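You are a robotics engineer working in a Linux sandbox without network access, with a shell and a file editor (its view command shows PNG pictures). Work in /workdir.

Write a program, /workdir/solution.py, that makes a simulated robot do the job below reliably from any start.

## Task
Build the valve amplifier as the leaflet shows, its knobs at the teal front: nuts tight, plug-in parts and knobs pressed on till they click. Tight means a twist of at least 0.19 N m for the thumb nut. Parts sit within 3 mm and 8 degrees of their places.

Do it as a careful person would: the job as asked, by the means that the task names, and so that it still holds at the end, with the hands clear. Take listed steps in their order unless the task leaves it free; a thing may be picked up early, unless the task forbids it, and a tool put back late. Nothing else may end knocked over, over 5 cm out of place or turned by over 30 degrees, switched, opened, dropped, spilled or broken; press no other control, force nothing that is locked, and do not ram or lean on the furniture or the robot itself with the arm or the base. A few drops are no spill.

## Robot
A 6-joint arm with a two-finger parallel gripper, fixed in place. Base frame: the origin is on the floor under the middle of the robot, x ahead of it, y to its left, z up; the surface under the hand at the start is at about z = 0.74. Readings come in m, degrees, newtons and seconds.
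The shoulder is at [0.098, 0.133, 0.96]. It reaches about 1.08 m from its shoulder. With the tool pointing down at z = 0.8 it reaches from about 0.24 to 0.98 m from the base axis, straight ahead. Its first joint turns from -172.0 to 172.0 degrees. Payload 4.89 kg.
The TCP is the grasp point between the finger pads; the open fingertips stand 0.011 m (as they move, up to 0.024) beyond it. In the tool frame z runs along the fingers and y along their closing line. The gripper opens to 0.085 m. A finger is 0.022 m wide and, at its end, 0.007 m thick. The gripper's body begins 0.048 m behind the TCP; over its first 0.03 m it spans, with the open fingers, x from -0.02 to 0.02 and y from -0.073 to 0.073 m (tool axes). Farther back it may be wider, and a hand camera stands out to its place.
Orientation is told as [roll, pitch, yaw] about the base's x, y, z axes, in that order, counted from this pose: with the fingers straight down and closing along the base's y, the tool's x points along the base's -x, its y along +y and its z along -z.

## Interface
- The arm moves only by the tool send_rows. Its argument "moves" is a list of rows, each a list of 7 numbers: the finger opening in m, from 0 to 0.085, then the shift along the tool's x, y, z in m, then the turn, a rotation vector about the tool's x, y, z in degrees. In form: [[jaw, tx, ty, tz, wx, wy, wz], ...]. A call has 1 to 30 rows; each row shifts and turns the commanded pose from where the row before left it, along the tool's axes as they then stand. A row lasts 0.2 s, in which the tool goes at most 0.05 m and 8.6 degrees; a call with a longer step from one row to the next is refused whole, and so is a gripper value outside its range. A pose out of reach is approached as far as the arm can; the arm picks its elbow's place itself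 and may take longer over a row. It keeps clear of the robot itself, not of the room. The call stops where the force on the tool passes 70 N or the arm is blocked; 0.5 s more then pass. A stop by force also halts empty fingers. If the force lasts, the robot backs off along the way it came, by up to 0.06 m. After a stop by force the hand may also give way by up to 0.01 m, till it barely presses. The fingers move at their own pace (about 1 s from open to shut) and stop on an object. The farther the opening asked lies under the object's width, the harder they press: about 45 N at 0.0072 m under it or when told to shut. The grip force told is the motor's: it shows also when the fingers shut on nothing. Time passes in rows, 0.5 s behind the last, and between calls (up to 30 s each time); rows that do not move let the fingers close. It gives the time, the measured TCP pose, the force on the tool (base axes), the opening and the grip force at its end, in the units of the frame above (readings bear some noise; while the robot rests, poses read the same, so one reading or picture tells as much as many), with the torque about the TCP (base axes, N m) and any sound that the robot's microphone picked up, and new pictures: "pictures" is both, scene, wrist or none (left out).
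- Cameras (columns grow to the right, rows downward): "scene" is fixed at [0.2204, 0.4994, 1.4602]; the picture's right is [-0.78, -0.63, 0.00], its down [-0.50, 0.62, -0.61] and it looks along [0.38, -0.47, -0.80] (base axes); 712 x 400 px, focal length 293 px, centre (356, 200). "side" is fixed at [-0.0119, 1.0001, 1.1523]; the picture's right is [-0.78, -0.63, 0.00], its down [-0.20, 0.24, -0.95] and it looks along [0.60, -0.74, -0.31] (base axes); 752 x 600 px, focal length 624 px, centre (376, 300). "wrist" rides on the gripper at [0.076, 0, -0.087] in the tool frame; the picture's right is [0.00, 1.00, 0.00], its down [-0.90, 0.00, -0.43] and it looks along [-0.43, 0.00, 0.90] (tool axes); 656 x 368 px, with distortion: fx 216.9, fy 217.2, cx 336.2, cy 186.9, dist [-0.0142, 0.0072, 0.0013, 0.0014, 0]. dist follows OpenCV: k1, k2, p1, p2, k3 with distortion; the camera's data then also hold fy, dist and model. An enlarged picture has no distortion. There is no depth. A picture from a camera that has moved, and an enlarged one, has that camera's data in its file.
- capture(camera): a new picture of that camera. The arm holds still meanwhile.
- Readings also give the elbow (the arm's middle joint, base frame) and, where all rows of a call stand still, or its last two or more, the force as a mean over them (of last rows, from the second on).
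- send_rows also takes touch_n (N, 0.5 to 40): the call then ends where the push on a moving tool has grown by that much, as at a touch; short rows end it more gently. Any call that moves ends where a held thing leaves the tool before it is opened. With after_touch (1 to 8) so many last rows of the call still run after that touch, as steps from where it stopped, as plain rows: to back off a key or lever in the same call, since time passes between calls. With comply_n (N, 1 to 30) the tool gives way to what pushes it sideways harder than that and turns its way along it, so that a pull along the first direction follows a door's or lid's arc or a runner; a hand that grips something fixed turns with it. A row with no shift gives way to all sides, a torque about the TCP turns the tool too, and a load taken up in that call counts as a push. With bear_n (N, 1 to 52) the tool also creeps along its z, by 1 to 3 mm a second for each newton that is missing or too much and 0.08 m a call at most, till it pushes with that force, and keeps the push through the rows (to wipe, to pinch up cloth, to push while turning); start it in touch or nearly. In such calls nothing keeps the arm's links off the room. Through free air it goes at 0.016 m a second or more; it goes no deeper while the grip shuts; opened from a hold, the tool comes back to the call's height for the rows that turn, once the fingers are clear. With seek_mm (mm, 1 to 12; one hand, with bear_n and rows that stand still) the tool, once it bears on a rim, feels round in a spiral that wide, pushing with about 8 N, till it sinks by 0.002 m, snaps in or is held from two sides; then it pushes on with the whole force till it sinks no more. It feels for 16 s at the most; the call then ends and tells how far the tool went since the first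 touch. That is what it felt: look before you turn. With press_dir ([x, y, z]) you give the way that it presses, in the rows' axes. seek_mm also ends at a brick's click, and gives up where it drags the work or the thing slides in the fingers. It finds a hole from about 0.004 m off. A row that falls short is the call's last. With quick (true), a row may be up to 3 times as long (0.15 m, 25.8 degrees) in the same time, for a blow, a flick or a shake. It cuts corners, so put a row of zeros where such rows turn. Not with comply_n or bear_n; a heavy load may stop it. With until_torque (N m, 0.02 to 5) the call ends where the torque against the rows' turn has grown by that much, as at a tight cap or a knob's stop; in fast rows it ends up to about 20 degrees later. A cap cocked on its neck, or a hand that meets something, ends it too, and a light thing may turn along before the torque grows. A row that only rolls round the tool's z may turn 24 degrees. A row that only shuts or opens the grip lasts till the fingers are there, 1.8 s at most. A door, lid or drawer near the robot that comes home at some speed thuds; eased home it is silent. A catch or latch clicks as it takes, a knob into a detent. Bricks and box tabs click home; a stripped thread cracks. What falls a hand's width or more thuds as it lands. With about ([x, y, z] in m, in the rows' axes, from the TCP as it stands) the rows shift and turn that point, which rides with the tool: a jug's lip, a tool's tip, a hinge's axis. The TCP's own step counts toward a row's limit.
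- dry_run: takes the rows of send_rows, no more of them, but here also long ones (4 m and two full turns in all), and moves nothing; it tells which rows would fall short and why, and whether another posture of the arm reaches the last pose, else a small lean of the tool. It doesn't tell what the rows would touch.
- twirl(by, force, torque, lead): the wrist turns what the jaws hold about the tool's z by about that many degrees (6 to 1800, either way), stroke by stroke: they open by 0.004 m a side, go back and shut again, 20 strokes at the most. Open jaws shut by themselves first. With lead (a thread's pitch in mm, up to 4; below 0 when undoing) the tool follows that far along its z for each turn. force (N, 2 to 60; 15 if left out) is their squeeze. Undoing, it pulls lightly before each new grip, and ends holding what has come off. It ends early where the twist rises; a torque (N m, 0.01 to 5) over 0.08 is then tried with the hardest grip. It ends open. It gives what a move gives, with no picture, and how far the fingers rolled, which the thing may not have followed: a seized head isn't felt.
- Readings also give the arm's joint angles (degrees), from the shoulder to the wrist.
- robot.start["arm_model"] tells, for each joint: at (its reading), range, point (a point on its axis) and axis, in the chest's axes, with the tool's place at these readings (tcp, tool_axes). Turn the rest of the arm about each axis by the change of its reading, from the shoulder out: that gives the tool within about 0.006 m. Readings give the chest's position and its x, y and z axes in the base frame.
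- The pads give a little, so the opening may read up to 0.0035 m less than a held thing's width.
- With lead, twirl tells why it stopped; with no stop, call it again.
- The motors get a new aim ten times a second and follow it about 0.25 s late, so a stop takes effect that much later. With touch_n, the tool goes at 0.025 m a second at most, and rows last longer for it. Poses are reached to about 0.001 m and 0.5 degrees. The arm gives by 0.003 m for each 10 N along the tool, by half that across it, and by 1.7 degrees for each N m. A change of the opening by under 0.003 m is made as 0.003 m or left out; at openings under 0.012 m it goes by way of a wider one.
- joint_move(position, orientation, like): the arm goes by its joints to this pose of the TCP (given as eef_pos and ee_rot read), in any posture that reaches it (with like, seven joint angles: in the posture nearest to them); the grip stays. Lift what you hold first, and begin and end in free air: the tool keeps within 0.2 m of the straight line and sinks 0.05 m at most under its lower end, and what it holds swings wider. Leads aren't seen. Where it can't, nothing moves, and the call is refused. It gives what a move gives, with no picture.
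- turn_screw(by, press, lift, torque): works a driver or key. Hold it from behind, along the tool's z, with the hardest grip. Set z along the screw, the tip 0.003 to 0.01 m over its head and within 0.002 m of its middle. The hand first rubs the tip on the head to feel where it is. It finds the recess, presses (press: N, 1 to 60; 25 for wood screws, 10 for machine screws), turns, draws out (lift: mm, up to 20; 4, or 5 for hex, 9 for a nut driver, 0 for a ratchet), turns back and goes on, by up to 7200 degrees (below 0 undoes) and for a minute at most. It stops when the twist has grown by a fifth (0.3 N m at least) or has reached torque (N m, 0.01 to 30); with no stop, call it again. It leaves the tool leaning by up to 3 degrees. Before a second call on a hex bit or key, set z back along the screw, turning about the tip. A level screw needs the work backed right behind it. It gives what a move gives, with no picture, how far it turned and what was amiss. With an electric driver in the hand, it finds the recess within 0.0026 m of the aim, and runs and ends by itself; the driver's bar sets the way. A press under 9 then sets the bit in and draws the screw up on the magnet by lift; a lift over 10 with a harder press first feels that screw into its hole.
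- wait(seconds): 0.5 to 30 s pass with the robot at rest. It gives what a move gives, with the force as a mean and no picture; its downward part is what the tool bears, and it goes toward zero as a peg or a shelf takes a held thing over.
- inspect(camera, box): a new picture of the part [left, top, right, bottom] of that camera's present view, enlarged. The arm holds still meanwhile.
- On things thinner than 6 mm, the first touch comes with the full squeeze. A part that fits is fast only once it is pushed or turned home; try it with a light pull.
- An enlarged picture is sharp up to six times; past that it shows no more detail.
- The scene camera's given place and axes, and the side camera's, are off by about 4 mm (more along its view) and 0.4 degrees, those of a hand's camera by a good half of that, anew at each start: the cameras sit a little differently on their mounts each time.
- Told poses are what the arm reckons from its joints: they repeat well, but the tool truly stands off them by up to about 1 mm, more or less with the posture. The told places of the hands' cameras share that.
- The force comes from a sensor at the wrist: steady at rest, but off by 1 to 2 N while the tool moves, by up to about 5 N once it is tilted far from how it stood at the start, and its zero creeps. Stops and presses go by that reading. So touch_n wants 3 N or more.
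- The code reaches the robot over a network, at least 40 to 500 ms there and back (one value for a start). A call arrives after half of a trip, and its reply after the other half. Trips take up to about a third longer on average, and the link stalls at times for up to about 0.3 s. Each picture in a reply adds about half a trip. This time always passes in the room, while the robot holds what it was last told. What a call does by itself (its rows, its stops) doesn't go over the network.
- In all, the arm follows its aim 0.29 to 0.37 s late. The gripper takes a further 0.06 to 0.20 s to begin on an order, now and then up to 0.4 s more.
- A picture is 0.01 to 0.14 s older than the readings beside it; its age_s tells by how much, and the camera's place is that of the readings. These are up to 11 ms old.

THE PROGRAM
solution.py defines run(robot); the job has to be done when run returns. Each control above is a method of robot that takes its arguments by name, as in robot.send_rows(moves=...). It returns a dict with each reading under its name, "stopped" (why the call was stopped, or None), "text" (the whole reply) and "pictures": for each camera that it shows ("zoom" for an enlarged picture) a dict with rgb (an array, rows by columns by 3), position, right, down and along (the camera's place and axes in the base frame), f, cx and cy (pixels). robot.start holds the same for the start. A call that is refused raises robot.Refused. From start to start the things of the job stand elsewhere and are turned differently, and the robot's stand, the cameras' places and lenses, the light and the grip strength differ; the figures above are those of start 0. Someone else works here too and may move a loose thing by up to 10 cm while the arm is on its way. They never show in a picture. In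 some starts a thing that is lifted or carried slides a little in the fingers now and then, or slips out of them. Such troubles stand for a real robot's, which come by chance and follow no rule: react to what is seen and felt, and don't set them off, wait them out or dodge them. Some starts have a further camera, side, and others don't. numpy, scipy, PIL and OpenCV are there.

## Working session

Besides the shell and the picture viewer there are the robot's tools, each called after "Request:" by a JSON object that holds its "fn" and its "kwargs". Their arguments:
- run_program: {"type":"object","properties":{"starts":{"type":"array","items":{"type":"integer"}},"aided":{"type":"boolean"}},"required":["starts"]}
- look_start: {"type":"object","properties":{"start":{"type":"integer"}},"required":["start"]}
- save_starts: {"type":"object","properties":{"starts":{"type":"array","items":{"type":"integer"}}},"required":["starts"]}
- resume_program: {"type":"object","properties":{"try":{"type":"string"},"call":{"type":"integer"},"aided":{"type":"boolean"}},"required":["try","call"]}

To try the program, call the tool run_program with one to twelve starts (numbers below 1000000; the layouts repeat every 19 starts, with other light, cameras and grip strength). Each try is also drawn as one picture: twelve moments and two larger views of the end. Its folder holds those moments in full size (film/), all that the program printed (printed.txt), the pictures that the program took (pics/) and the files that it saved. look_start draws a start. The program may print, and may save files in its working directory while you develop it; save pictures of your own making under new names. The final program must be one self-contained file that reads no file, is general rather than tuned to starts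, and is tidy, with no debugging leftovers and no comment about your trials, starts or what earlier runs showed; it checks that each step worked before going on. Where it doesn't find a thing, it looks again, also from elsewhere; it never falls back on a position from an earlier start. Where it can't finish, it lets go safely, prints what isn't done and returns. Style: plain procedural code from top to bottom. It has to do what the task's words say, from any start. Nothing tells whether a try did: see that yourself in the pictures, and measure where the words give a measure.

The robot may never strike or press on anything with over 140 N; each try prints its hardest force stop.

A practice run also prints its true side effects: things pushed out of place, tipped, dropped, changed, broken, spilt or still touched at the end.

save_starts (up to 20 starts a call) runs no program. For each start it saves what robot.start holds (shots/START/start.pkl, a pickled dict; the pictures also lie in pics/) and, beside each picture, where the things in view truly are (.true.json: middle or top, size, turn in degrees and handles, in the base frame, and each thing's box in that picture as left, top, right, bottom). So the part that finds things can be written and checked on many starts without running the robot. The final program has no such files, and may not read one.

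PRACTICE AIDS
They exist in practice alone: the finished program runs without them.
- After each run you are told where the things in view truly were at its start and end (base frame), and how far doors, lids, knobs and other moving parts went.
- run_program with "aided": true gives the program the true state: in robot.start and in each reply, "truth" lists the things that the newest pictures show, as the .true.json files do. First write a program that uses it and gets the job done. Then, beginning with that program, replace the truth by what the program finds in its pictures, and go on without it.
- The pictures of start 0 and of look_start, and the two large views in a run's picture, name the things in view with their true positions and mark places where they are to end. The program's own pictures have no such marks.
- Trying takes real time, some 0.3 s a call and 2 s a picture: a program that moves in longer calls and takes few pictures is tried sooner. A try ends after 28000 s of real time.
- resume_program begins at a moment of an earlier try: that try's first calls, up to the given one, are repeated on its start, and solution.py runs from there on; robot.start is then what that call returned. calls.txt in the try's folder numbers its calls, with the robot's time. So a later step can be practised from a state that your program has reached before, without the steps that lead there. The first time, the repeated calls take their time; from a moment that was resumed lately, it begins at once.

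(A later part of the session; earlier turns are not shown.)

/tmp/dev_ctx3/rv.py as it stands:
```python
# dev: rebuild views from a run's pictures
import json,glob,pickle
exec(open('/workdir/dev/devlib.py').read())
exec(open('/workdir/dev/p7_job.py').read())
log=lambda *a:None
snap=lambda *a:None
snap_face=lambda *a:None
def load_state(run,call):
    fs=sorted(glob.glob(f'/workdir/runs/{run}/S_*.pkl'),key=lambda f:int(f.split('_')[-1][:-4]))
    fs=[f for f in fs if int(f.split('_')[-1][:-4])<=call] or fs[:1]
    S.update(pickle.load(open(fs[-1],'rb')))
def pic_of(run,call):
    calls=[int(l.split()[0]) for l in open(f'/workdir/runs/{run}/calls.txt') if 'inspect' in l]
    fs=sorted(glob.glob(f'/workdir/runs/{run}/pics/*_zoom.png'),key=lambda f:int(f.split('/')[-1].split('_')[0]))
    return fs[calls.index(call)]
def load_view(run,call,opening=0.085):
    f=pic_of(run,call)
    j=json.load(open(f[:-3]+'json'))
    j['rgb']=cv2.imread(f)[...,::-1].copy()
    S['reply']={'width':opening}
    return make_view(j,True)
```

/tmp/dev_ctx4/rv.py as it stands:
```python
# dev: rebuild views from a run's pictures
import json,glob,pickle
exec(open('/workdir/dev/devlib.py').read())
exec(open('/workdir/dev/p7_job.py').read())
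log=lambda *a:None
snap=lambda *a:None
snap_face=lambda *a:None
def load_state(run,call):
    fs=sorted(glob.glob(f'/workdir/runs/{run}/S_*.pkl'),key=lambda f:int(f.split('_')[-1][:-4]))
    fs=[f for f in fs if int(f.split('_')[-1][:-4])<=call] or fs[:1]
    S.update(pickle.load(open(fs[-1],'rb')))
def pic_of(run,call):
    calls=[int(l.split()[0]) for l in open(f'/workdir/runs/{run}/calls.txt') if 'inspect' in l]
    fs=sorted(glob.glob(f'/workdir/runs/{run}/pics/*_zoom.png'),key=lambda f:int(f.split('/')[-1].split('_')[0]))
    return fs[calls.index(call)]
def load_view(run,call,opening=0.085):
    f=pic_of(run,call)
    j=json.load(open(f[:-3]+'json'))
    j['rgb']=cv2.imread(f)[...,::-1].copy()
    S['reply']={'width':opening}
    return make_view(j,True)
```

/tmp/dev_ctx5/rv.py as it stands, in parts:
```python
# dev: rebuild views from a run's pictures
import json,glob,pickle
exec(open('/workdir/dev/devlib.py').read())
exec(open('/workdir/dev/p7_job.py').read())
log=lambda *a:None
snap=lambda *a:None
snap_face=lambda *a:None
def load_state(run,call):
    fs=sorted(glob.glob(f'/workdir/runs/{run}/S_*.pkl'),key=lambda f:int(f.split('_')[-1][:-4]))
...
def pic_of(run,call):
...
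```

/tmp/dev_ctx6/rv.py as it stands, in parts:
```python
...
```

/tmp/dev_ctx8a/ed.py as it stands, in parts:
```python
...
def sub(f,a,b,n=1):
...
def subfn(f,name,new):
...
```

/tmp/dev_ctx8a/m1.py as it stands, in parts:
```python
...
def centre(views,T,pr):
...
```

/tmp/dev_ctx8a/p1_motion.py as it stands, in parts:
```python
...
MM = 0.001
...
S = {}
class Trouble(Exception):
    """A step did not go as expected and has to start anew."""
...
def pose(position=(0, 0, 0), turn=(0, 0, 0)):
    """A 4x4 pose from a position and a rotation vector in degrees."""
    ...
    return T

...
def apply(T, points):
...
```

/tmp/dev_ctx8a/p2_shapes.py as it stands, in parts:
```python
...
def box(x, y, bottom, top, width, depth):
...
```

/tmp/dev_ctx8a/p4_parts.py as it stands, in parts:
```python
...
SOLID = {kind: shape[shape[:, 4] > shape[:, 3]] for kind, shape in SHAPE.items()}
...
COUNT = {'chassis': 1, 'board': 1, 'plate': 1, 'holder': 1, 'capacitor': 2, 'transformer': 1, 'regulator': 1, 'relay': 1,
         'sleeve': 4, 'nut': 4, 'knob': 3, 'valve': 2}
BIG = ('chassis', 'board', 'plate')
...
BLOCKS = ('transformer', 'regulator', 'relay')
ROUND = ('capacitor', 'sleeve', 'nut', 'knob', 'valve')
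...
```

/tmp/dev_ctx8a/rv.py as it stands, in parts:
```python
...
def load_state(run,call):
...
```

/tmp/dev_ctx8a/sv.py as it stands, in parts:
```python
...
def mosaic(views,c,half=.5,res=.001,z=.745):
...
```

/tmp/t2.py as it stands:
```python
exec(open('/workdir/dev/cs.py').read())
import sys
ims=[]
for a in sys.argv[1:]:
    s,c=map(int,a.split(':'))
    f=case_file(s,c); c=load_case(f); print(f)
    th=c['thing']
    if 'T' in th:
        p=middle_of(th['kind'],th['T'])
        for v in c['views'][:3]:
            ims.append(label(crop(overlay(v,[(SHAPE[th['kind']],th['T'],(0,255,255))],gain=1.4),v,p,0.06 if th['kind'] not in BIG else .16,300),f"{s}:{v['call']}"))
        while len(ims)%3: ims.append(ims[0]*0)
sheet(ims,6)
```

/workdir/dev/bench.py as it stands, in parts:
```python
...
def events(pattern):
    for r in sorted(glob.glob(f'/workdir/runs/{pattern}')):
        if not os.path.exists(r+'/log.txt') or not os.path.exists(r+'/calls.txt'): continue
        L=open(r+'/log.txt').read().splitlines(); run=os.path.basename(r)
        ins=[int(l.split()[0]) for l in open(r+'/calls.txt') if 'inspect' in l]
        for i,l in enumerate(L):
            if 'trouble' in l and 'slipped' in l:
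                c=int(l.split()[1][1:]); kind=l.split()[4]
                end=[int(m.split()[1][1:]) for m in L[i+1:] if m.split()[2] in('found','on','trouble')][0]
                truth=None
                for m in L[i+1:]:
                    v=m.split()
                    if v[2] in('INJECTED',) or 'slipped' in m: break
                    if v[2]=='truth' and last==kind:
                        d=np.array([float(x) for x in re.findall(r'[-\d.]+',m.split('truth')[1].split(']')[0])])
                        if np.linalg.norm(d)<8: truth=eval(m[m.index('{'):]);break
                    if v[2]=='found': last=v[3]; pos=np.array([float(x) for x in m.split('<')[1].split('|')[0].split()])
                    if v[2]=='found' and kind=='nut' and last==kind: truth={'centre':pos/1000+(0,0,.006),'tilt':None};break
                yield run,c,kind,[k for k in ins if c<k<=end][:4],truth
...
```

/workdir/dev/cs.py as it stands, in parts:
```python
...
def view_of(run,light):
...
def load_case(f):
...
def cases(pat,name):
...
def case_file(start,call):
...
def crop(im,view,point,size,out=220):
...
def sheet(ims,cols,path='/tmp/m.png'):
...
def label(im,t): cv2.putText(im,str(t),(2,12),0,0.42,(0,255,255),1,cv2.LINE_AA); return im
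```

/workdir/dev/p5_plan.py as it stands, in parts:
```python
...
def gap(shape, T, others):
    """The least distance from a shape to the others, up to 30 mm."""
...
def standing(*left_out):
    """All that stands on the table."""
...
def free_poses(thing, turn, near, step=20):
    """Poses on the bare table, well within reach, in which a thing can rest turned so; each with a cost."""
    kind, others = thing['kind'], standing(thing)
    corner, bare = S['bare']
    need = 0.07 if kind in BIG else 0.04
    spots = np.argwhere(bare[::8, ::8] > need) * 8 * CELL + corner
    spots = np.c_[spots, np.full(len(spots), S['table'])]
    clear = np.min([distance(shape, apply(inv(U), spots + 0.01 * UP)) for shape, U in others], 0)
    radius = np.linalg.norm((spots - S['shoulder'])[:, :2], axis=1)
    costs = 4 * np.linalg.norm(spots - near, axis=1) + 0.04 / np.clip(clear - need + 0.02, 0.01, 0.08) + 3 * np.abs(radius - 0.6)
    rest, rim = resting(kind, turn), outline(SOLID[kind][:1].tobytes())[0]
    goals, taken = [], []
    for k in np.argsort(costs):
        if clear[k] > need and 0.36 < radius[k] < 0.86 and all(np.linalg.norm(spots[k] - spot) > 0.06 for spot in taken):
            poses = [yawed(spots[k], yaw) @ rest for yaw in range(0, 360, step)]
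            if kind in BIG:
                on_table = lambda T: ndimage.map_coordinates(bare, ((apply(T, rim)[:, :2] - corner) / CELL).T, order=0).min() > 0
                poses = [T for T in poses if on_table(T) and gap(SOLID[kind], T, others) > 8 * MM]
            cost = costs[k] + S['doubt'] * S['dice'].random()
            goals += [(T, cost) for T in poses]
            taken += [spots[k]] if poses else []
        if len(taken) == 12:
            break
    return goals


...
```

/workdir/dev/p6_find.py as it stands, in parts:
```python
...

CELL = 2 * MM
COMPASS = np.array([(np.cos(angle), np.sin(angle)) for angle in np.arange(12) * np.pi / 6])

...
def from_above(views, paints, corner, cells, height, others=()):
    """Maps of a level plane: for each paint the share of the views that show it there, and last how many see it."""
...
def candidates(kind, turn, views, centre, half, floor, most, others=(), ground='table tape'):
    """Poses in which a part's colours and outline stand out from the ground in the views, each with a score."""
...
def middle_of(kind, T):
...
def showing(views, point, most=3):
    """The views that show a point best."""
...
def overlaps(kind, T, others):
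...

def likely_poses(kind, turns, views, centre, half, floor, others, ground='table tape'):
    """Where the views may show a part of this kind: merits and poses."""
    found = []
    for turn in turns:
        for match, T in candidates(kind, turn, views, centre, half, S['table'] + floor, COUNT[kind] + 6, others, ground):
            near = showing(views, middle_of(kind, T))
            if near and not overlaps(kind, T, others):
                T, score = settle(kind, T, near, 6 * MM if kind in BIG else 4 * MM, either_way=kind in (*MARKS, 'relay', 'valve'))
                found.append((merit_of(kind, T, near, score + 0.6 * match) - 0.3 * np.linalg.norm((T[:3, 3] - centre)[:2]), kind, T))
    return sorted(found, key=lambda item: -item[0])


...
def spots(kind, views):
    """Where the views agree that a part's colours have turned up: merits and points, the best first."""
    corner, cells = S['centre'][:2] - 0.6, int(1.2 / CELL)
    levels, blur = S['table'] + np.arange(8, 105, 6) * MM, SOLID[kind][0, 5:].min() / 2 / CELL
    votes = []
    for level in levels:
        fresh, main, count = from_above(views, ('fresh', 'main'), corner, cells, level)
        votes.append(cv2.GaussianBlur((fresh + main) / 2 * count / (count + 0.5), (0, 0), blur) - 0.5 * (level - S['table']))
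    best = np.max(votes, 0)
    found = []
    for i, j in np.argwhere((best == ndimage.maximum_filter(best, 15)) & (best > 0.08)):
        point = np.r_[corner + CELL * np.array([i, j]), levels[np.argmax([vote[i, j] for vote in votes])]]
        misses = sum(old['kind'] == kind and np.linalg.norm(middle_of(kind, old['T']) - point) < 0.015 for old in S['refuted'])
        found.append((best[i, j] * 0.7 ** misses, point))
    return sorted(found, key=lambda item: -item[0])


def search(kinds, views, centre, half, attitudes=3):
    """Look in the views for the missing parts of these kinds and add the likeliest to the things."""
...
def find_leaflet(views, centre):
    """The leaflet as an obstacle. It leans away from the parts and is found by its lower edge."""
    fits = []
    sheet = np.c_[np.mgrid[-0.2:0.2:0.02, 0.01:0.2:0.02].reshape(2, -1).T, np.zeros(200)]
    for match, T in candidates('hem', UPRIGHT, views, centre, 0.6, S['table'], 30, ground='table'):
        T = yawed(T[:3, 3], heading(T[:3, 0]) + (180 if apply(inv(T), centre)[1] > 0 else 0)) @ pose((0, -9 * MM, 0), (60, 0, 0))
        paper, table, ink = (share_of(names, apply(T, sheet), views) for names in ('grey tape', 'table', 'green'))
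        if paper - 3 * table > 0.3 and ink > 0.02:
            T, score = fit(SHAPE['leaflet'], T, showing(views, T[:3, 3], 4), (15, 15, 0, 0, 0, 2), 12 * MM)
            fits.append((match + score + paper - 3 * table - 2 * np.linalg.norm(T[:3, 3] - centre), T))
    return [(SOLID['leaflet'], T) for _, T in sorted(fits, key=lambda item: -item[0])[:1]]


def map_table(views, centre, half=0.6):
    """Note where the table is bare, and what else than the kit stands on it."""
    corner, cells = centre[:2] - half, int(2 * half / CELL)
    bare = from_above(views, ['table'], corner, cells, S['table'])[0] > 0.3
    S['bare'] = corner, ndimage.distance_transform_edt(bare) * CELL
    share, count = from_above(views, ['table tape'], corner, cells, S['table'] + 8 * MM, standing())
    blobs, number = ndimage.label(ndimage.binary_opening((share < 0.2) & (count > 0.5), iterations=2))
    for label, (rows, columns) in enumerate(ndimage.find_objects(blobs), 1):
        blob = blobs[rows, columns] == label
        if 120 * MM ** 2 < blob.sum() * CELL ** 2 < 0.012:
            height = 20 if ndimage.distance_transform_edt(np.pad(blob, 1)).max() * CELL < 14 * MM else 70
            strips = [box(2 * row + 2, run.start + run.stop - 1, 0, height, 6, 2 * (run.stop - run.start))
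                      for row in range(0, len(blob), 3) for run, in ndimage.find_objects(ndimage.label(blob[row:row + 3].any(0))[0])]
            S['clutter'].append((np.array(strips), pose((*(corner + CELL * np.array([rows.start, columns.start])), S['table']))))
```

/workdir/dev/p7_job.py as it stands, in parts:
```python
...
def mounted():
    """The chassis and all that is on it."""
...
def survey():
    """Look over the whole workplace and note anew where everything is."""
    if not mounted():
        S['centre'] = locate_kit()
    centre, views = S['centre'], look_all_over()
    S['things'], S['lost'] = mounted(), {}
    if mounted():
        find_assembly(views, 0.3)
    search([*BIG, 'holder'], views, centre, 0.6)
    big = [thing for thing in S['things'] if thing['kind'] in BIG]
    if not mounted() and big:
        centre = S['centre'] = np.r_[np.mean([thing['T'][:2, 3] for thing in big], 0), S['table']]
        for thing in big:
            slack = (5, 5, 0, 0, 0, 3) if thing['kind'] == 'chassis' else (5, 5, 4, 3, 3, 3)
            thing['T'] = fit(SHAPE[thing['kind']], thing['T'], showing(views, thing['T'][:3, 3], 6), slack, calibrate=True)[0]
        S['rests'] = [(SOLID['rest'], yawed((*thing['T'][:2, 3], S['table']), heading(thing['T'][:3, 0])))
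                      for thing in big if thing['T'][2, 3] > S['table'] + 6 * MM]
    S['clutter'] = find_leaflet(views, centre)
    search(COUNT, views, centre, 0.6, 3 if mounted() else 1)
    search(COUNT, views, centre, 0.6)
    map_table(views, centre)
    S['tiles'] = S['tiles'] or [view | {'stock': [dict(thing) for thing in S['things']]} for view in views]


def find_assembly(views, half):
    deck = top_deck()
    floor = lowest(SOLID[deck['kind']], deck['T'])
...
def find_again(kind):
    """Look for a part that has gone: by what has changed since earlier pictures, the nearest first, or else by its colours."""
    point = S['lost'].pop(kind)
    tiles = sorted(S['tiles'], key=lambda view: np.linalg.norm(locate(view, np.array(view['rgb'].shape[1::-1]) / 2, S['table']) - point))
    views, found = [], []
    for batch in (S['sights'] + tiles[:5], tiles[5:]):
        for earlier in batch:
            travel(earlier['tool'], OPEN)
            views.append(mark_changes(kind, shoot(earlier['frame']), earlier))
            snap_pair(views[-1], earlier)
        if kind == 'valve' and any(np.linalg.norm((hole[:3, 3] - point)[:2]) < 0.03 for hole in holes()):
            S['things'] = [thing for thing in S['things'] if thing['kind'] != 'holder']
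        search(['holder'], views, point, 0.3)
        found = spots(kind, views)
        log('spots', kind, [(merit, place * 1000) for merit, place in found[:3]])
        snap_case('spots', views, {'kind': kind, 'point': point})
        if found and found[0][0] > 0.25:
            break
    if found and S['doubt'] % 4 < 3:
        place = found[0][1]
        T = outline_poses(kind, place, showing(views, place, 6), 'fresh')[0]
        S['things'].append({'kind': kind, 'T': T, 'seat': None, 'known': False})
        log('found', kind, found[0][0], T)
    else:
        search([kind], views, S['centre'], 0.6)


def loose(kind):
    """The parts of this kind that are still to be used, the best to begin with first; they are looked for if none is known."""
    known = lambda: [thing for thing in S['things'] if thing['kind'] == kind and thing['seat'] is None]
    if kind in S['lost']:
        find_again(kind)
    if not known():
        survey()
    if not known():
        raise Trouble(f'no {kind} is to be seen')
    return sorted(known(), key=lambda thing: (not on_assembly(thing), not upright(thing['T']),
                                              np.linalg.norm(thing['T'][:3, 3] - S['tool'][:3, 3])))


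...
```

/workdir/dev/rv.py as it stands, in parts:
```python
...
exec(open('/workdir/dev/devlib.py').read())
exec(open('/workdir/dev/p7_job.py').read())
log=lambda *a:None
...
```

View /tmp/m.png

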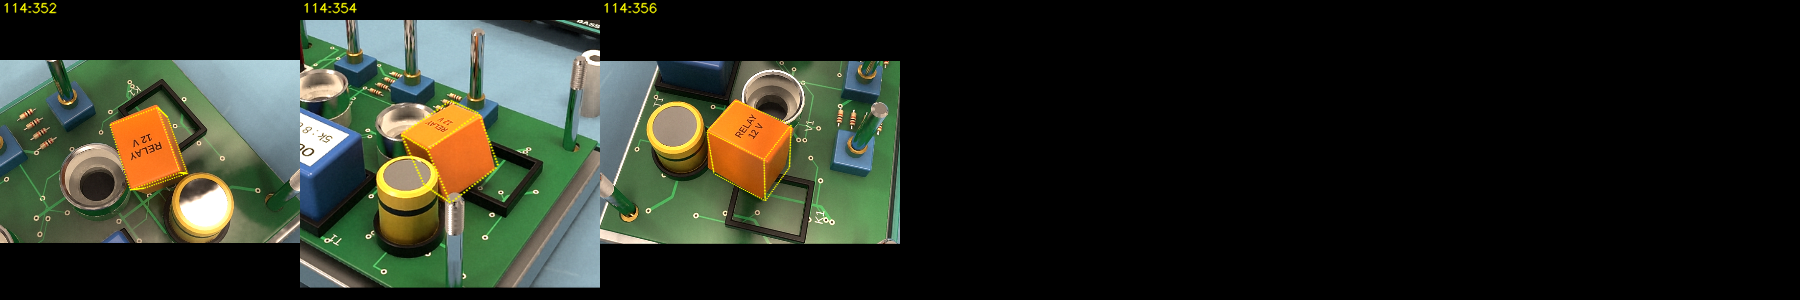

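```bash
cd /workdir; grep -E "nut" runs/034_start118/log.txt | grep -vE " (held|shut|deck|grip|plan) " | cut -c8-150 | head -22; python3 - <<'E'
exec(open('/workdir/dev/cs.py').read())
print([f for f in cases('034_start118','spots')][-8:])
E
```

```text
c27 found nut 1.33 <487.2 309.7 740.0|-0.0 0.0 0.0>
c27 found nut 1.32 <614.0 242.5 740.0|0.0 0.0 0.0>
c27 found nut 1.29 <618.5 393.6 740.0|-0.0 -0.0 -0.0>
c27 found nut 1.28 <533.1 249.8 740.0|-0.0 -0.0 -0.0>
c907 confirm nut 0.92 1 [-0.35 0.47 0.0000] [-0.0000 0.0000 1.00]
c912 INJECTED nut <-45.2 -23.8 103.1|0.0 0.0 49.0>
c914 trouble the nut slipped out of the fingers
c931 spots nut [[0.44 [467.39 481.27 796.40]] [0.31 [647.39 153.27 748.40]] [0.19 [623.39 547.27 748.40]]]
c931 found nut 0.44 <473.9 486.2 791.6|132.6 46.3 -78.1>
c937 confirm nut 0.00 0.00 [0.00 0.00 0.00] [-0.68 -0.54 -0.48]
c937 trouble the nut is not where it was
c954 spots nut [[0.31 [647.39 153.27 748.40]] [0.31 [467.39 481.27 796.40]] [0.19 [625.39 545.27 748.40]]]
c954 found nut 0.31 <643.0 156.8 744.6|14.8 16.7 -82.2>
c956 confirm nut 0.91 1 [0.09 -0.18 0.0000] [-0.0000 0.0000 1.00]
c972 DONE nut
c980 confirm nut 0.89 1 [-0.52 0.41 0.0000] [-0.0000 -0.0000 1.00]
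c995 DONE nut
c1003 confirm nut 0.90 1 [-0.41 0.15 0.0000] [-0.0000 -0.0000 1.00]
c1018 DONE nut
c1030 confirm nut 0.13 0.00 [-6.33 5.88 0.14] [0.05 -0.35 0.94]
c1030 trouble the nut is not where it was
c1047 spots nut [[0.13 [645.39 153.27 748.40]] [0.09 [553.39 587.27 748.40]] [0.09 [457.39 687.27 748.40]]]
['/workdir/runs/034_start118/case_931_spots.pkl', '/workdir/runs/034_start118/case_954_spots.pkl', '/workdir/runs/034_start118/case_1047_spots.pkl', '/workdir/runs/034_start118/case_1063_spots.pkl', '/workdir/runs/034_start118/case_1086_spots.pkl', '/workdir/runs/034_start118/case_1102_spots.pkl', '/workdir/runs/034_start118/case_1125_spots.pkl', '/workdir/runs/034_start118/case_1141_spots.pkl']
```

```bash
cd /workdir; cat > /tmp/t3.py <<'E'
exec(open('/workdir/dev/cs.py').read())
ims=[]
c=load_case(cases('034_start118','spots')[-8])
p=np.array([467.39,481.27,796.4])*MM
for v in showing(c['views'],p,3): ims.append(label(crop(np.uint8(np.clip(v['rgb'][...,::-1]*1.4,0,255)),v,p,0.07,300),v['call']))
c=load_case(case_file(118,937))
print(c['run'],len(c['views']))
for v in c['views'][:3]: ims.append(label(crop(np.uint8(np.clip(v['rgb'][...,::-1]*1.4,0,255)),v,p,0.05,300),v['call']))
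sheet(ims,6)
E
python3 /tmp/t3.py
```

```text
034_start118 3
```

View /tmp/m.png

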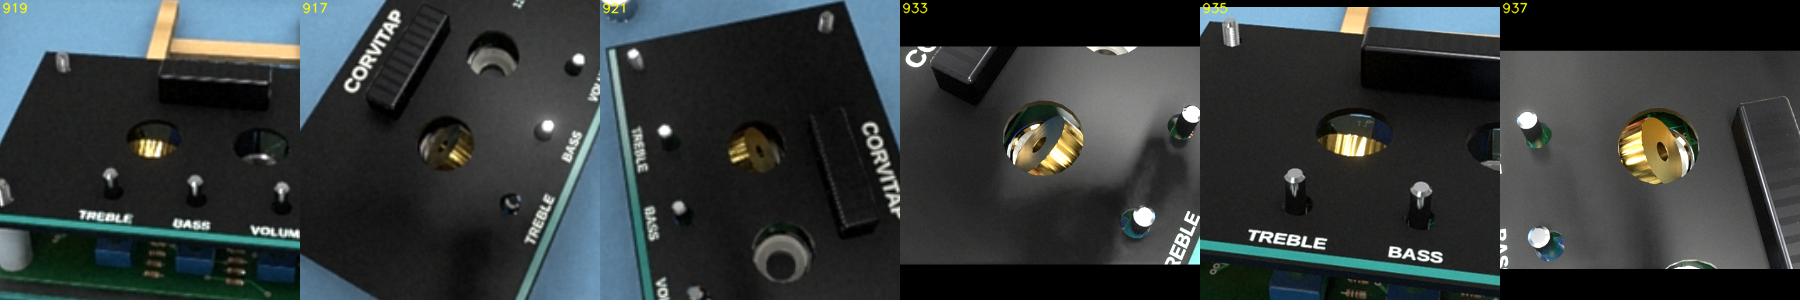

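```bash
cd /workdir; show(){ echo "== $1"; n=$(grep -n DONE runs/034_start$1/log.txt | tail -1 | cut -d: -f1); tail -n +$((n+1)) runs/034_start$1/log.txt | grep -vE " (held|shut|deck|grip|ink|assembly|relay face|press) |found (plate|holder|nut|knob|sleeve|valve|capacitor) [1]\.[0-9]" | sed "s/'size': \[[^]]*\], //; s/'centre'://; s/, 'foot_top_z'.*//" | cut -c8-140 | head -$2; }; show 132 17; show 125 24; show 129 22
```

```text
== 132
c751 confirm plate 0.86 1 [-2.69 2.36 -1.12] [0.0030 -0.0010 1.00]
c751 plan plate True <0.0 32.0 22.9|127.3 -127.3 -0.0> <599.0 296.2 801.8|0.0 -0.0 177.6>
c753 confirm plate 0.92 1 [0.22 -0.39 -0.18] [0.0037 -0.0049 1.00]
c758 INJECTED plate <-15.8 20.7 136.3|-0.0 0.0 -177.6>
c760 trouble the plate slipped out of the fingers
c777 spots plate [[0.67 [730.94 311.84 747.77]]]
c777 found plate 0.67 <704.6 321.2 771.3|-17.4 12.5 -49.9>
c777   truth [2.96 -6.53 -19.66] { [0.704, 0.329, 0.798], 'yaw': -57.0, 'tilt': 35
c783 askew 0.31 0.26 <656.2 335.7 786.2|1.3 1.1 37.2>
c783 confirm plate 0.31 1 [-0.52 1.79 -0.04] [0.29 0.19 0.94]
c783 trouble the plate is not where it was
c800 spots plate [[0.68 [730.94 311.84 747.77]]]
c800 found plate 0.68 <699.1 317.3 766.8|5.3 13.9 -41.3>
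c800   truth [-3.52 -12.93 -23.94] { [0.704, 0.329, 0.798], 'yaw': -57.0, 'tilt': 35
c806 askew 0.27 0.28 <657.7 315.4 776.2|0.9 2.1 4.6>
c806 confirm plate 0.27 1 [-0.71 -0.65 -0.11] [0.19 -0.17 0.97]
c806 trouble the plate is not where it was
== 125
c1098 askew 0.67 0.67 <505.8 246.1 751.7|125.5 3.9 -125.5>
c1098 confirm valve 0.67 1 [0.68 -0.47 -0.0000] [-1.00 -0.06 0.0000]
c1098 plan valve False <-9.9 0.0 34.0|69.3 69.3 69.3> <605.6 316.1 751.7|-127.3 0.0 127.3>
c1100 confirm valve 0.61 1 [-0.48 -0.29 -0.0000] [-1.00 -0.06 0.0000]
c1107 lower -0.10 [0.80 0.50 -0.80] True
c1115 askew 0.68 0.67 <606.3 316.4 751.7|127.3 0.0 -127.3>
c1115 confirm valve 0.68 1 [-0.04 0.03 0.0000] [-1.00 -0.0003 -0.0000]
c1115 plan valve False <-16.1 0.0 46.2|166.3 0.0 68.9> <571.7 316.1 740.7|-0.0 -0.0 -140.0>
c1117 confirm valve 0.73 1 [-0.62 -0.08 -0.0000] [-1.00 -0.0031 -0.0000]
c1124 lower 0.15 [-1.20 0.30 -0.20] True
c1132 askew 0.66 0.68 <570.5 315.7 741.3|0.3 0.1 -145.8>
c1132 confirm valve 0.66 1 [-0.95 -0.46 0.0000] [0.0000 -0.0000 1.00]
c1132 plan valve True <0.0 0.0 64.2|178.5 -23.5 0.0> <418.6 501.9 765.7|-0.0 0.0 -124.3>
c1134 confirm valve 0.67 1 [0.13 -0.12 -0.0000] [0.0000 -0.0000 1.00]
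c1139 INJECTED valve <24.7 -2.1 117.1|-0.0 -0.0 49.3>
c1141 trouble the valve slipped out of the fingers
c1158 spots valve [[0.69 [423.64 494.09 826.68]] [0.32 [637.64 1094.09 748.68]] [0.31 [629.64 1078.09 754.68]]]
c1158 found valve 0.69 <389.3 540.0 813.6|37.9 76.7 -42.8>
c1158   truth [-11.20 16.18 7.67] { [0.421, 0.497, 0.81], 'yaw': 119.0, 'tilt': 17
c1164 askew 0.31 0.33 <426.8 489.0 811.7|-98.5 45.3 97.5>
c1164 confirm valve 0.31 0.63 [-1.03 -0.77 -1.40] [0.64 -0.76 0.07]
c1164 trouble the valve is not where it was
c1181 spots valve [[0.69 [423.64 494.09 826.68]] [0.35 [963.64 888.09 748.68]] [0.35 [731.64 1036.09 748.68]]]
c1181 found valve 0.69 <390.3 540.7 813.2|38.5 76.2 -43.7>
== 129
c1461 askew 0.10 0.08 <170.9 724.1 750.8|84.4 58.1 -84.4>
c1461 confirm knob 0.10 1 [3.14 -4.49 0.44] [0.26 -0.89 0.38]
c1461 trouble the knob is not where it was
c1478 spots knob [[0.39 [1155.72 714.77 748.27]] [0.38 [1139.72 706.77 754.27]] [0.34 [1299.72 368.77 790.27]]]
c1478 found knob 0.39 <1155.6 714.1 740.5|-1.3 0.7 121.5>
c1478   truth [556.50 119.21 0.77] { [0.599, 0.595, 0.748], 'yaw': -120.0, 'tilt': 0
c1478 trouble no view of the knob is within reach
c1495 spots knob [[0.25 [865.72 384.77 754.27]] [0.19 [597.72 594.77 748.27]] [0.18 [867.72 422.77 748.27]]]
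c1495 found knob 0.25 <864.0 374.9 748.3|-44.8 36.2 94.7>
c1495   truth [263.63 -213.82 5.54] { [0.599, 0.595, 0.748], 'yaw': -120.0, 'tilt': 0
c1501 askew 0.27 0.39 <875.5 366.9 744.5|-39.6 26.1 107.7>
c1501 confirm knob 0.39 1 [10.73 -9.32 -2.73] [-0.25 0.60 0.76]
c1501 trouble the knob is not where it was
c1518 spots knob [[0.18 [867.72 386.77 748.27]] [0.18 [867.72 330.77 748.27]] [0.15 [867.72 446.77 748.27]]]
c1534 spots knob [[0.41 [155.72 726.77 808.27]] [0.19 [865.72 446.77 748.27]] [0.19 [597.72 594.77 748.27]]]
c1534   truth [-1.19 -0.21 0.52] { [0.599, 0.595, 0.748], 'yaw': -120.0, 'tilt': 0
c1540 confirm knob 0.87 1 [0.35 0.56 0.0000] [0.0000 0.0000 1.00]
c1540 plan knob True <0.0 0.0 28.3|127.3 127.3 0.0> <538.0 406.0 803.3|0.0 0.0 154.1>
c1542 confirm knob 0.85 1 [0.27 -0.28 0.0000] [0.0000 -0.0000 1.00]
c1547 INJECTED knob <26.9 -34.6 144.2|0.0 -0.0 85.9>
c1549 trouble the knob slipped out of the fingers
c1566 spots knob [[0.70 [581.72 446.77 820.27]] [0.35 [575.72 478.77 748.27]] [0.27 [633.72 488.77 766.27]]]
```

```bash
cd /workdir; grep -E " c15[6-9][0-9] " runs/034_start129/log.txt | sed "s/'size': \[[^]]*\], //; s/'centre'://; s/, 'foot_top_z'.*//" | cut -c8-140 | head -8; python3 /tmp/t2.py 132:783 125:1164 129:1572; n=$(grep -n DONE runs/034_start127/log.txt | tail -1 | cut -d: -f1); tail -n +$((n+1)) runs/034_start127/log.txt | grep -vE " (held|shut|deck|grip|ink|assembly|relay face|askew) |found (plate|holder|nut|knob|sleeve|valve|capacitor) [1]\.[0-9]" | sed "s/'size': \[[^]]*\], //; s/'centre'://; s/, 'foot_top_z'.*//" | cut -c8-130 | head -48
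```

```text
c1566 spots knob [[0.70 [581.72 446.77 820.27]] [0.35 [575.72 478.77 748.27]] [0.27 [633.72 488.77 766.27]]]
c1566 found knob 0.70 <579.4 447.1 805.0|-0.5 16.5 3.5>
c1566   truth [-0.22 0.25 2.90] { [0.582, 0.447, 0.81], 'yaw': -124.0, 'tilt': 180
c1572 askew 0.46 0.71 <581.7 447.0 820.0|-39.4 174.6 0.4>
c1572 confirm knob 0.71 1 [0.08 -0.18 -1.15] [0.0166 0.0079 -1.00]
c1572 trouble the knob cannot be gripped where it lies
c1589 spots knob [[0.49 [581.72 446.77 820.27]] [0.35 [573.72 476.77 748.27]] [0.26 [631.72 486.77 766.27]]]
c1589 found knob 0.49 <578.9 448.5 805.2|2.5 18.2 -15.7>
/workdir/runs/034_start132/case_783_confirm.pkl
/workdir/runs/034_start125/case_1164_confirm.pkl
/workdir/runs/034_start129/case_1572_confirm.pkl
c839 plan valve True <0.0 0.0 64.2|23.5 178.5 0.0> <457.6 -597.0 764.8|0.0 -0.0 -41.2>
c841 confirm valve 0.75 1 [1.32 0.90 0.0000] [-0.0000 0.0000 1.00]
c846 INJECTED valve <-25.2 -0.7 117.4|-0.0 -0.0 176.2>
c848 trouble the valve slipped out of the fingers
c865 spots valve [[0.72 [451.34 -590.57 825.78]] [0.40 [247.34 -886.57 747.78]] [0.39 [255.34 -772.57 813.78]]]
c865 found valve 0.72 <460.0 -589.7 807.3|46.7 5.2 -161.0>
c865   truth [-10.83 0.25 26.95] { [0.453, -0.594, 0.809], 'yaw': 141.0, 'tilt': 15
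c871 confirm valve 0.39 1 [0.42 0.08 0.79] [-0.50 -0.15 0.85]
c871 trouble the valve is not where it was
c888 spots valve [[0.58 [835.34 -1078.57 747.78]] [0.50 [451.34 -590.57 825.78]] [0.48 [739.34 -1138.57 747.78]]]
c888 found valve 0.58 <806.9 -1096.9 750.5|-26.6 87.0 26.6>
c888   truth [382.10 -483.89 -58.57] { [0.453, -0.594, 0.809], 'yaw': 141.0, 'tilt': 15
c888 plan valve True <0.0 0.0 64.2|155.9 90.0 0.0> <457.6 -597.0 764.8|-0.0 -0.0 63.8>
c890 confirm valve 0.74 1 [1.51 0.69 -0.0000] [0.0000 0.0000 1.00]
c896 trouble the arm fell short of its aim
c898 trouble the arm fell short of its aim
c901 lower 0.43 [0.70 0.30 0.60] True
c909 confirm valve 0.67 1 [-2.50 -3.79 0.0000] [-0.0000 0.0000 1.00]
c909 plan valve True <0.0 0.0 64.2|178.5 23.5 0.0> <457.6 -597.0 764.8|-0.0 -0.0 108.8>
c911 confirm valve 0.80 1 [-0.0146 -0.14 -0.0000] [-0.0000 0.0000 1.00]
c917 trouble the arm fell short of its aim
c919 trouble the arm fell short of its aim
c922 lower -0.10 [0.70 -0.10 0.20] True
c930 confirm valve 0.42 1 [27.46 -0.43 -23.09] [-1.00 0.04 0.0000]
c930 trouble the valve is not where it was
c947 spots valve [[0.79 [215.34 -618.57 747.78]] [0.71 [451.34 -586.57 825.78]] [0.59 [319.34 -124.57 789.78]]]
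c947   truth [0.37 3.09 -0.32] { [0.211, -0.619, 0.751], 'yaw': 93.0, 'tilt': 90
c953 confirm valve 0.63 1 [0.10 -3.07 0.0000] [1.00 0.06 -0.0000]
c953 plan valve False <-17.4 0.0 43.9|0.0 125.0 0.0> <211.4 -458.5 739.8|-0.0 -0.0 -140.0>
c955 confirm valve 0.65 1 [-0.16 0.13 0.0000] [1.00 0.06 -0.0000]
c963 lower 0.53 [-0.40 -3.30 2.20] True
c971 confirm valve 0.73 1 [0.14 0.02 0.0000] [-0.0000 0.0000 1.00]
c971 plan valve True <0.0 0.0 64.2|127.3 127.3 0.0> <457.6 -597.0 764.8|-0.0 -0.0 33.8>
c974 confirm valve 0.80 1 [-0.41 -0.14 -0.0000] [-0.0000 0.0000 1.00]
c980 trouble the arm fell short of its aim
c983 lower 0.21 [1.50 0.50 0.50] True
c991 confirm valve 0.74 1 [-0.84 -6.32 0.0000] [-0.0000 0.0000 1.00]
c991 plan valve True <0.0 0.0 64.2|127.3 127.3 0.0> <457.6 -597.0 764.8|-0.0 -0.0 33.8>
c993 confirm valve 0.77 1 [0.32 -0.21 0.0000] [0.0000 0.0000 1.00]
c999 trouble the arm fell short of its aim
c1001 trouble the arm fell short of its aim
c1004 lower -0.20 [0.40 0.50 -0.20] True
c1012 confirm valve 0.75 1 [0.42 -1.12 0.0000] [-0.0000 0.0000 1.00]
c1012 plan valve True <0.0 0.0 64.2|178.5 -23.5 0.0> <457.6 -597.0 764.8|-0.0 -0.0 138.8>
c1014 confirm valve 0.79 1 [-0.46 -0.12 0.0000] [-0.0000 0.0000 1.00]
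c1025 lower 43.60 [2.90 -2.20 0.00] True
c1026 press 10 {} <-1.9 1.0 40.9|0.6 0.4 0.0> [4.60 -4.30 6.70] False None
c1028 lower 35.11 [1.00 0.70 0.40] True
```

View /tmp/m.png

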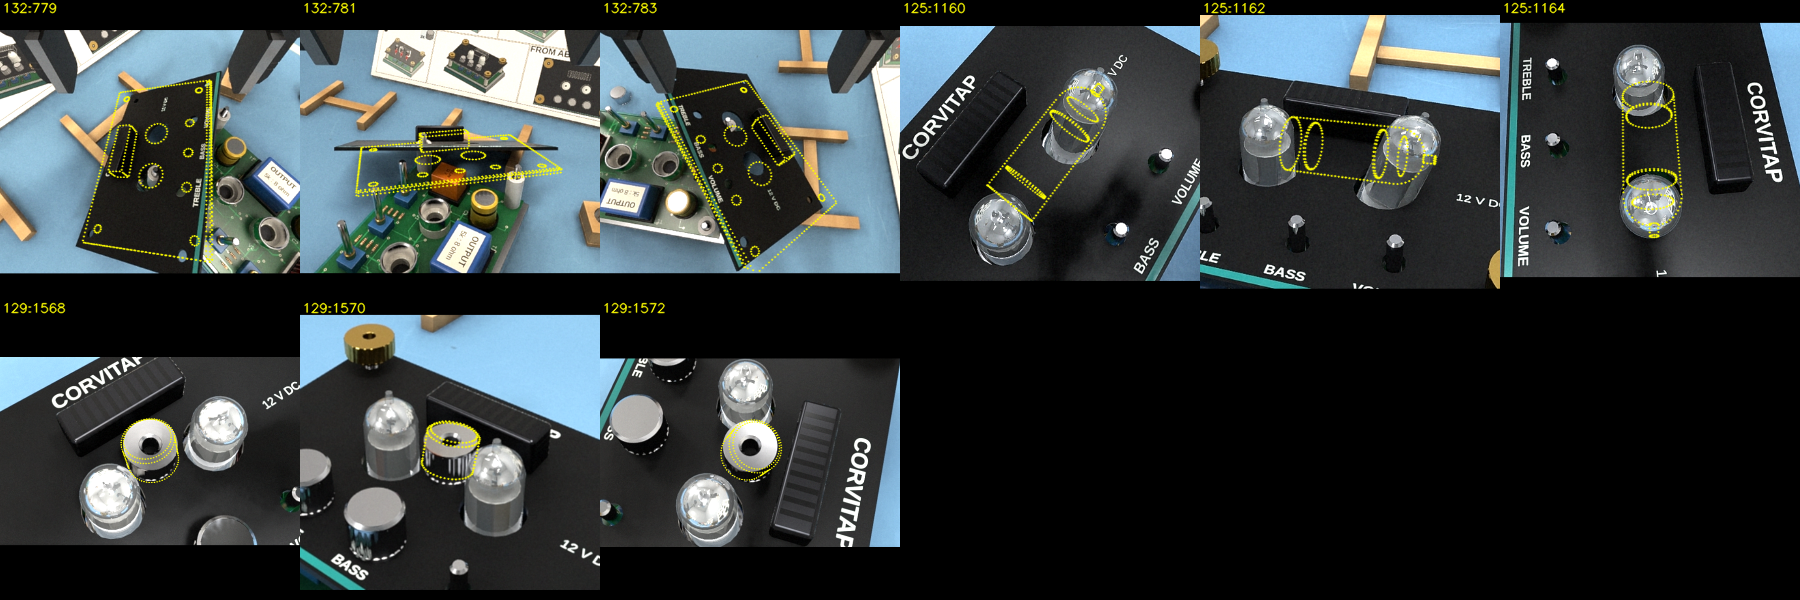

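```bash
cd /workdir; cp -r dev /tmp/dev_ctx9a; cat dev/ed.py
python3 - <<'E'
exec(open('/workdir/dev/ed.py').read())
subfn('p6_find.py','map_table','''def map_table(views, centre):
    """Note where the table is bare, and where it ends or lies under large things that are not of the kit."""
    corner, cells = centre[:2] - SPAN, int(2 * SPAN / CELL)
    bare, seen = from_above(views, ['table'], corner, cells, S['table'])
    share, count = from_above(views, ['table tape'], corner, cells, S['table'], standing())
    wide = ndimage.distance_transform_edt((share < 0.2) & ((count > 0.5) | (seen < 0.5))) * CELL > 30 * MM
    S['corner'], S['bare'] = corner, ndimage.distance_transform_edt(bare > 0.3) * CELL
    S['workplace'] = ndimage.distance_transform_edt(~wide) * CELL > 33 * MM


def read_map(name, points):
    return ndimage.map_coordinates(S[name], ((np.atleast_2d(points)[:, :2] - S['corner']) / CELL).T, order=0)


def find_clutter(views):
    """What else than the kit stands on the table, as obstacles."""
    share, count = from_above(views, ['table tape'], S['corner'], len(S['bare']), S['table'] + 8 * MM, standing())
    blobs, clutter = ndimage.label(ndimage.binary_opening((share < 0.2) & (count > 0.5), iterations=2))[0], []
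    for label, (rows, columns) in enumerate(ndimage.find_objects(blobs), 1):
        blob = blobs[rows, columns] == label
        if 120 * MM ** 2 < blob.sum() * CELL ** 2 < 0.012:
            height = 20 if ndimage.distance_transform_edt(np.pad(blob, 1)).max() * CELL < 14 * MM else 70
            strips = [box(2 * row + 2, run.start + run.stop - 1, 0, height, 6, 2 * (run.stop - run.start))
                      for row in range(0, len(blob), 3) for run, in ndimage.find_objects(ndimage.label(blob[row:row + 3].any(0))[0])]
            clutter.append((np.array(strips), pose((*(S['corner'] + CELL * np.array([rows.start, columns.start])), S['table']))))
    return clutter
''')
sub('p6_find.py',"CELL = 2 * MM\n","# Maps of the table have cells of this size and reach this far from the middle of the kit.\nCELL, SPAN = 2 * MM, 0.6\n")
sub('p6_find.py',"""        for match, T in candidates(kind, turn, views, centre, half, S['table'] + floor, COUNT[kind] + 6, others, ground):
            near = showing(views, middle_of(kind, T))
            if near and not overlaps(kind, T, others):
""","""        for match, T in candidates(kind, turn, views, centre, half, S['table'] + floor, COUNT[kind] + 6, others):
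            near = showing(views, middle_of(kind, T))
            if near and not overlaps(kind, T, others) and (kind not in BLOCKS + ROUND or read_map('workplace', middle_of(kind, T))):
""")
sub('p6_find.py',"def likely_poses(kind, turns, views, centre, half, floor, others, ground='table tape'):","def likely_poses(kind, turns, views, centre, half, floor, others):")
sub('p6_find.py',"    corner, cells = S['centre'][:2] - 0.6, int(1.2 / CELL)\n    levels","    levels")
sub('p6_find.py',"from_above(views, ('fresh', 'main'), corner, cells, level)","from_above(views, ('fresh', 'main'), S['corner'], len(S['bare']), level)")
sub('p6_find.py',"    best = np.max(votes, 0)\n    found = []\n","    best, found = np.max(votes, 0) * S['workplace'], []\n")
sub('p6_find.py',"point = np.r_[corner + CELL","point = np.r_[S['corner'] + CELL")
sub('p6_find.py',"views, centre, 0.6, S['table'], 30","views, centre, SPAN, S['table'], 30")
sub('p5_plan.py',"    corner, bare = S['bare']\n","")
sub('p5_plan.py',"spots = np.argwhere(bare[::8, ::8] > need) * 8 * CELL + corner","spots = np.argwhere(S['bare'][::8, ::8] > need) * 8 * CELL + S['corner']")
sub('p5_plan.py',"""                on_table = lambda T: ndimage.map_coordinates(bare, ((apply(T, rim)[:, :2] - corner) / CELL).T, order=0).min() > 0
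                poses = [T for T in poses if on_table(T) and gap(SOLID[kind], T, others) > 8 * MM]
""","""                poses = [T for T in poses if read_map('bare', apply(T, rim)).all() and gap(SOLID[kind], T, others) > 8 * MM]
""")
sub('p7_job.py',"S['things'], S['lost'] = mounted(), {}","S['things'], S['lost'], S['clutter'] = mounted(), {}, []")
sub('p7_job.py',"search([*BIG, 'holder'], views, centre, 0.6)","search([*BIG, 'holder'], views, centre, SPAN)")
sub('p7_job.py',"""    S['clutter'] = find_leaflet(views, centre)
    search(COUNT, views, centre, 0.6, 3 if mounted() else 1)
    search(COUNT, views, centre, 0.6)
    map_table(views, centre)
""","""    map_table(views, centre)
    S['clutter'] = find_leaflet(views, centre)
    search(COUNT, views, centre, SPAN, 3 if mounted() else 1)
    search(COUNT, views, centre, SPAN)
    S['clutter'] += find_clutter(views)
""")
sub('p7_job.py',"search([kind], views, S['centre'], 0.6)","search([kind], views, S['centre'], SPAN)")
sub('p7_job.py',"""    if not known():
        raise Trouble(f'no {kind} is to be seen')""","""    if not known():
        S['lost'][kind] = S['centre']
        raise Trouble(f'no {kind} is to be seen')""")
E
grep -n "S\['tiles'\]\|S\['lost'\]" dev/p*.py
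cat > /tmp/t4.py <<'E'
exec(open('/workdir/dev/cs.py').read())
exec(open('/workdir/dev/sv.py').read().split('def mosaic')[1].join(['def mosaic','']))
ims=[]
for run in sorted(glob.glob('/workdir/runs/034*')):
    run=os.path.basename(run); load_state(run,1)
    views=[view_of(run,l) for l in S['tiles']]
    stock=S['tiles'][0]['stock']
    S['things']=[t for t in stock if t['kind'] in (*BIG,'holder')]; S['clutter']=[]
    map_table(views,S['centre'])
    im=mosaic(views,S['centre'],0.6,0.002)[...,::-1].copy()[:600,:600]
    im[~S['workplace'][::-1,::-1]]//=np.uint8([3,3,1])
    print(run,[t['kind'] for t in stock if not read_map('workplace',middle_of(t['kind'],t['T']))])
    ims.append(label(cv2.resize(im,(400,400),interpolation=cv2.INTER_AREA),run[-3:]))
sheet(ims,4)
E
python3 /tmp/t4.py
```

```text
import re
def sub(f,a,b,n=1):
    p=f'/workdir/dev/{f}.py'; s=open(p).read()
    assert s.count(a)>=1,(f,a[:60])
    assert n!=1 or s.count(a)==1,(f,'multiple',a[:60])
    open(p,'w').write(s.replace(a,b))
def subfn(f,name,new):
    p=f'/workdir/dev/{f}.py'; s=open(p).read()
    m=re.search(r'^def '+name+r'\(.*?(?=^\n\n(?:def |@|# ---|[A-Z_]+ = )|\Z)',s,re.S|re.M)
    assert m,name
    open(p,'w').write(s[:m.start()]+new.strip('\n')+'\n'+s[m.end():])
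dev/p5_plan.py:117:    S['lost'][thing['kind']] = middle_of(thing['kind'], thing['T'])
dev/p7_job.py:77:    S['things'], S['lost'] = mounted(), {}
dev/p7_job.py:93:    S['tiles'] = S['tiles'] or [view | {'stock': [dict(thing) for thing in S['things']]} for view in views]
dev/p7_job.py:134:    point = S['lost'].pop(kind)
dev/p7_job.py:135:    tiles = sorted(S['tiles'], key=lambda view: np.linalg.norm(locate(view, np.array(view['rgb'].shape[1::-1]) / 2, S['table']) - point))
dev/p7_job.py:162:    if kind in S['lost']:Traceback (most recent call last):
  File "<stdin>", line 2, in <module>
  File "<string>", line 8, in subfn
FileNotFoundError: [Errno 2] No such file or directory: '/workdir/dev/p6_find.py.py'
Traceback (most recent call last):
  File "/tmp/t4.py", line 11, in <module>
    im[~S['workplace'][::-1,::-1]]//=np.uint8([3,3,1])
        ~^^^^^^^^^^^^^
KeyError: 'workplace'
```

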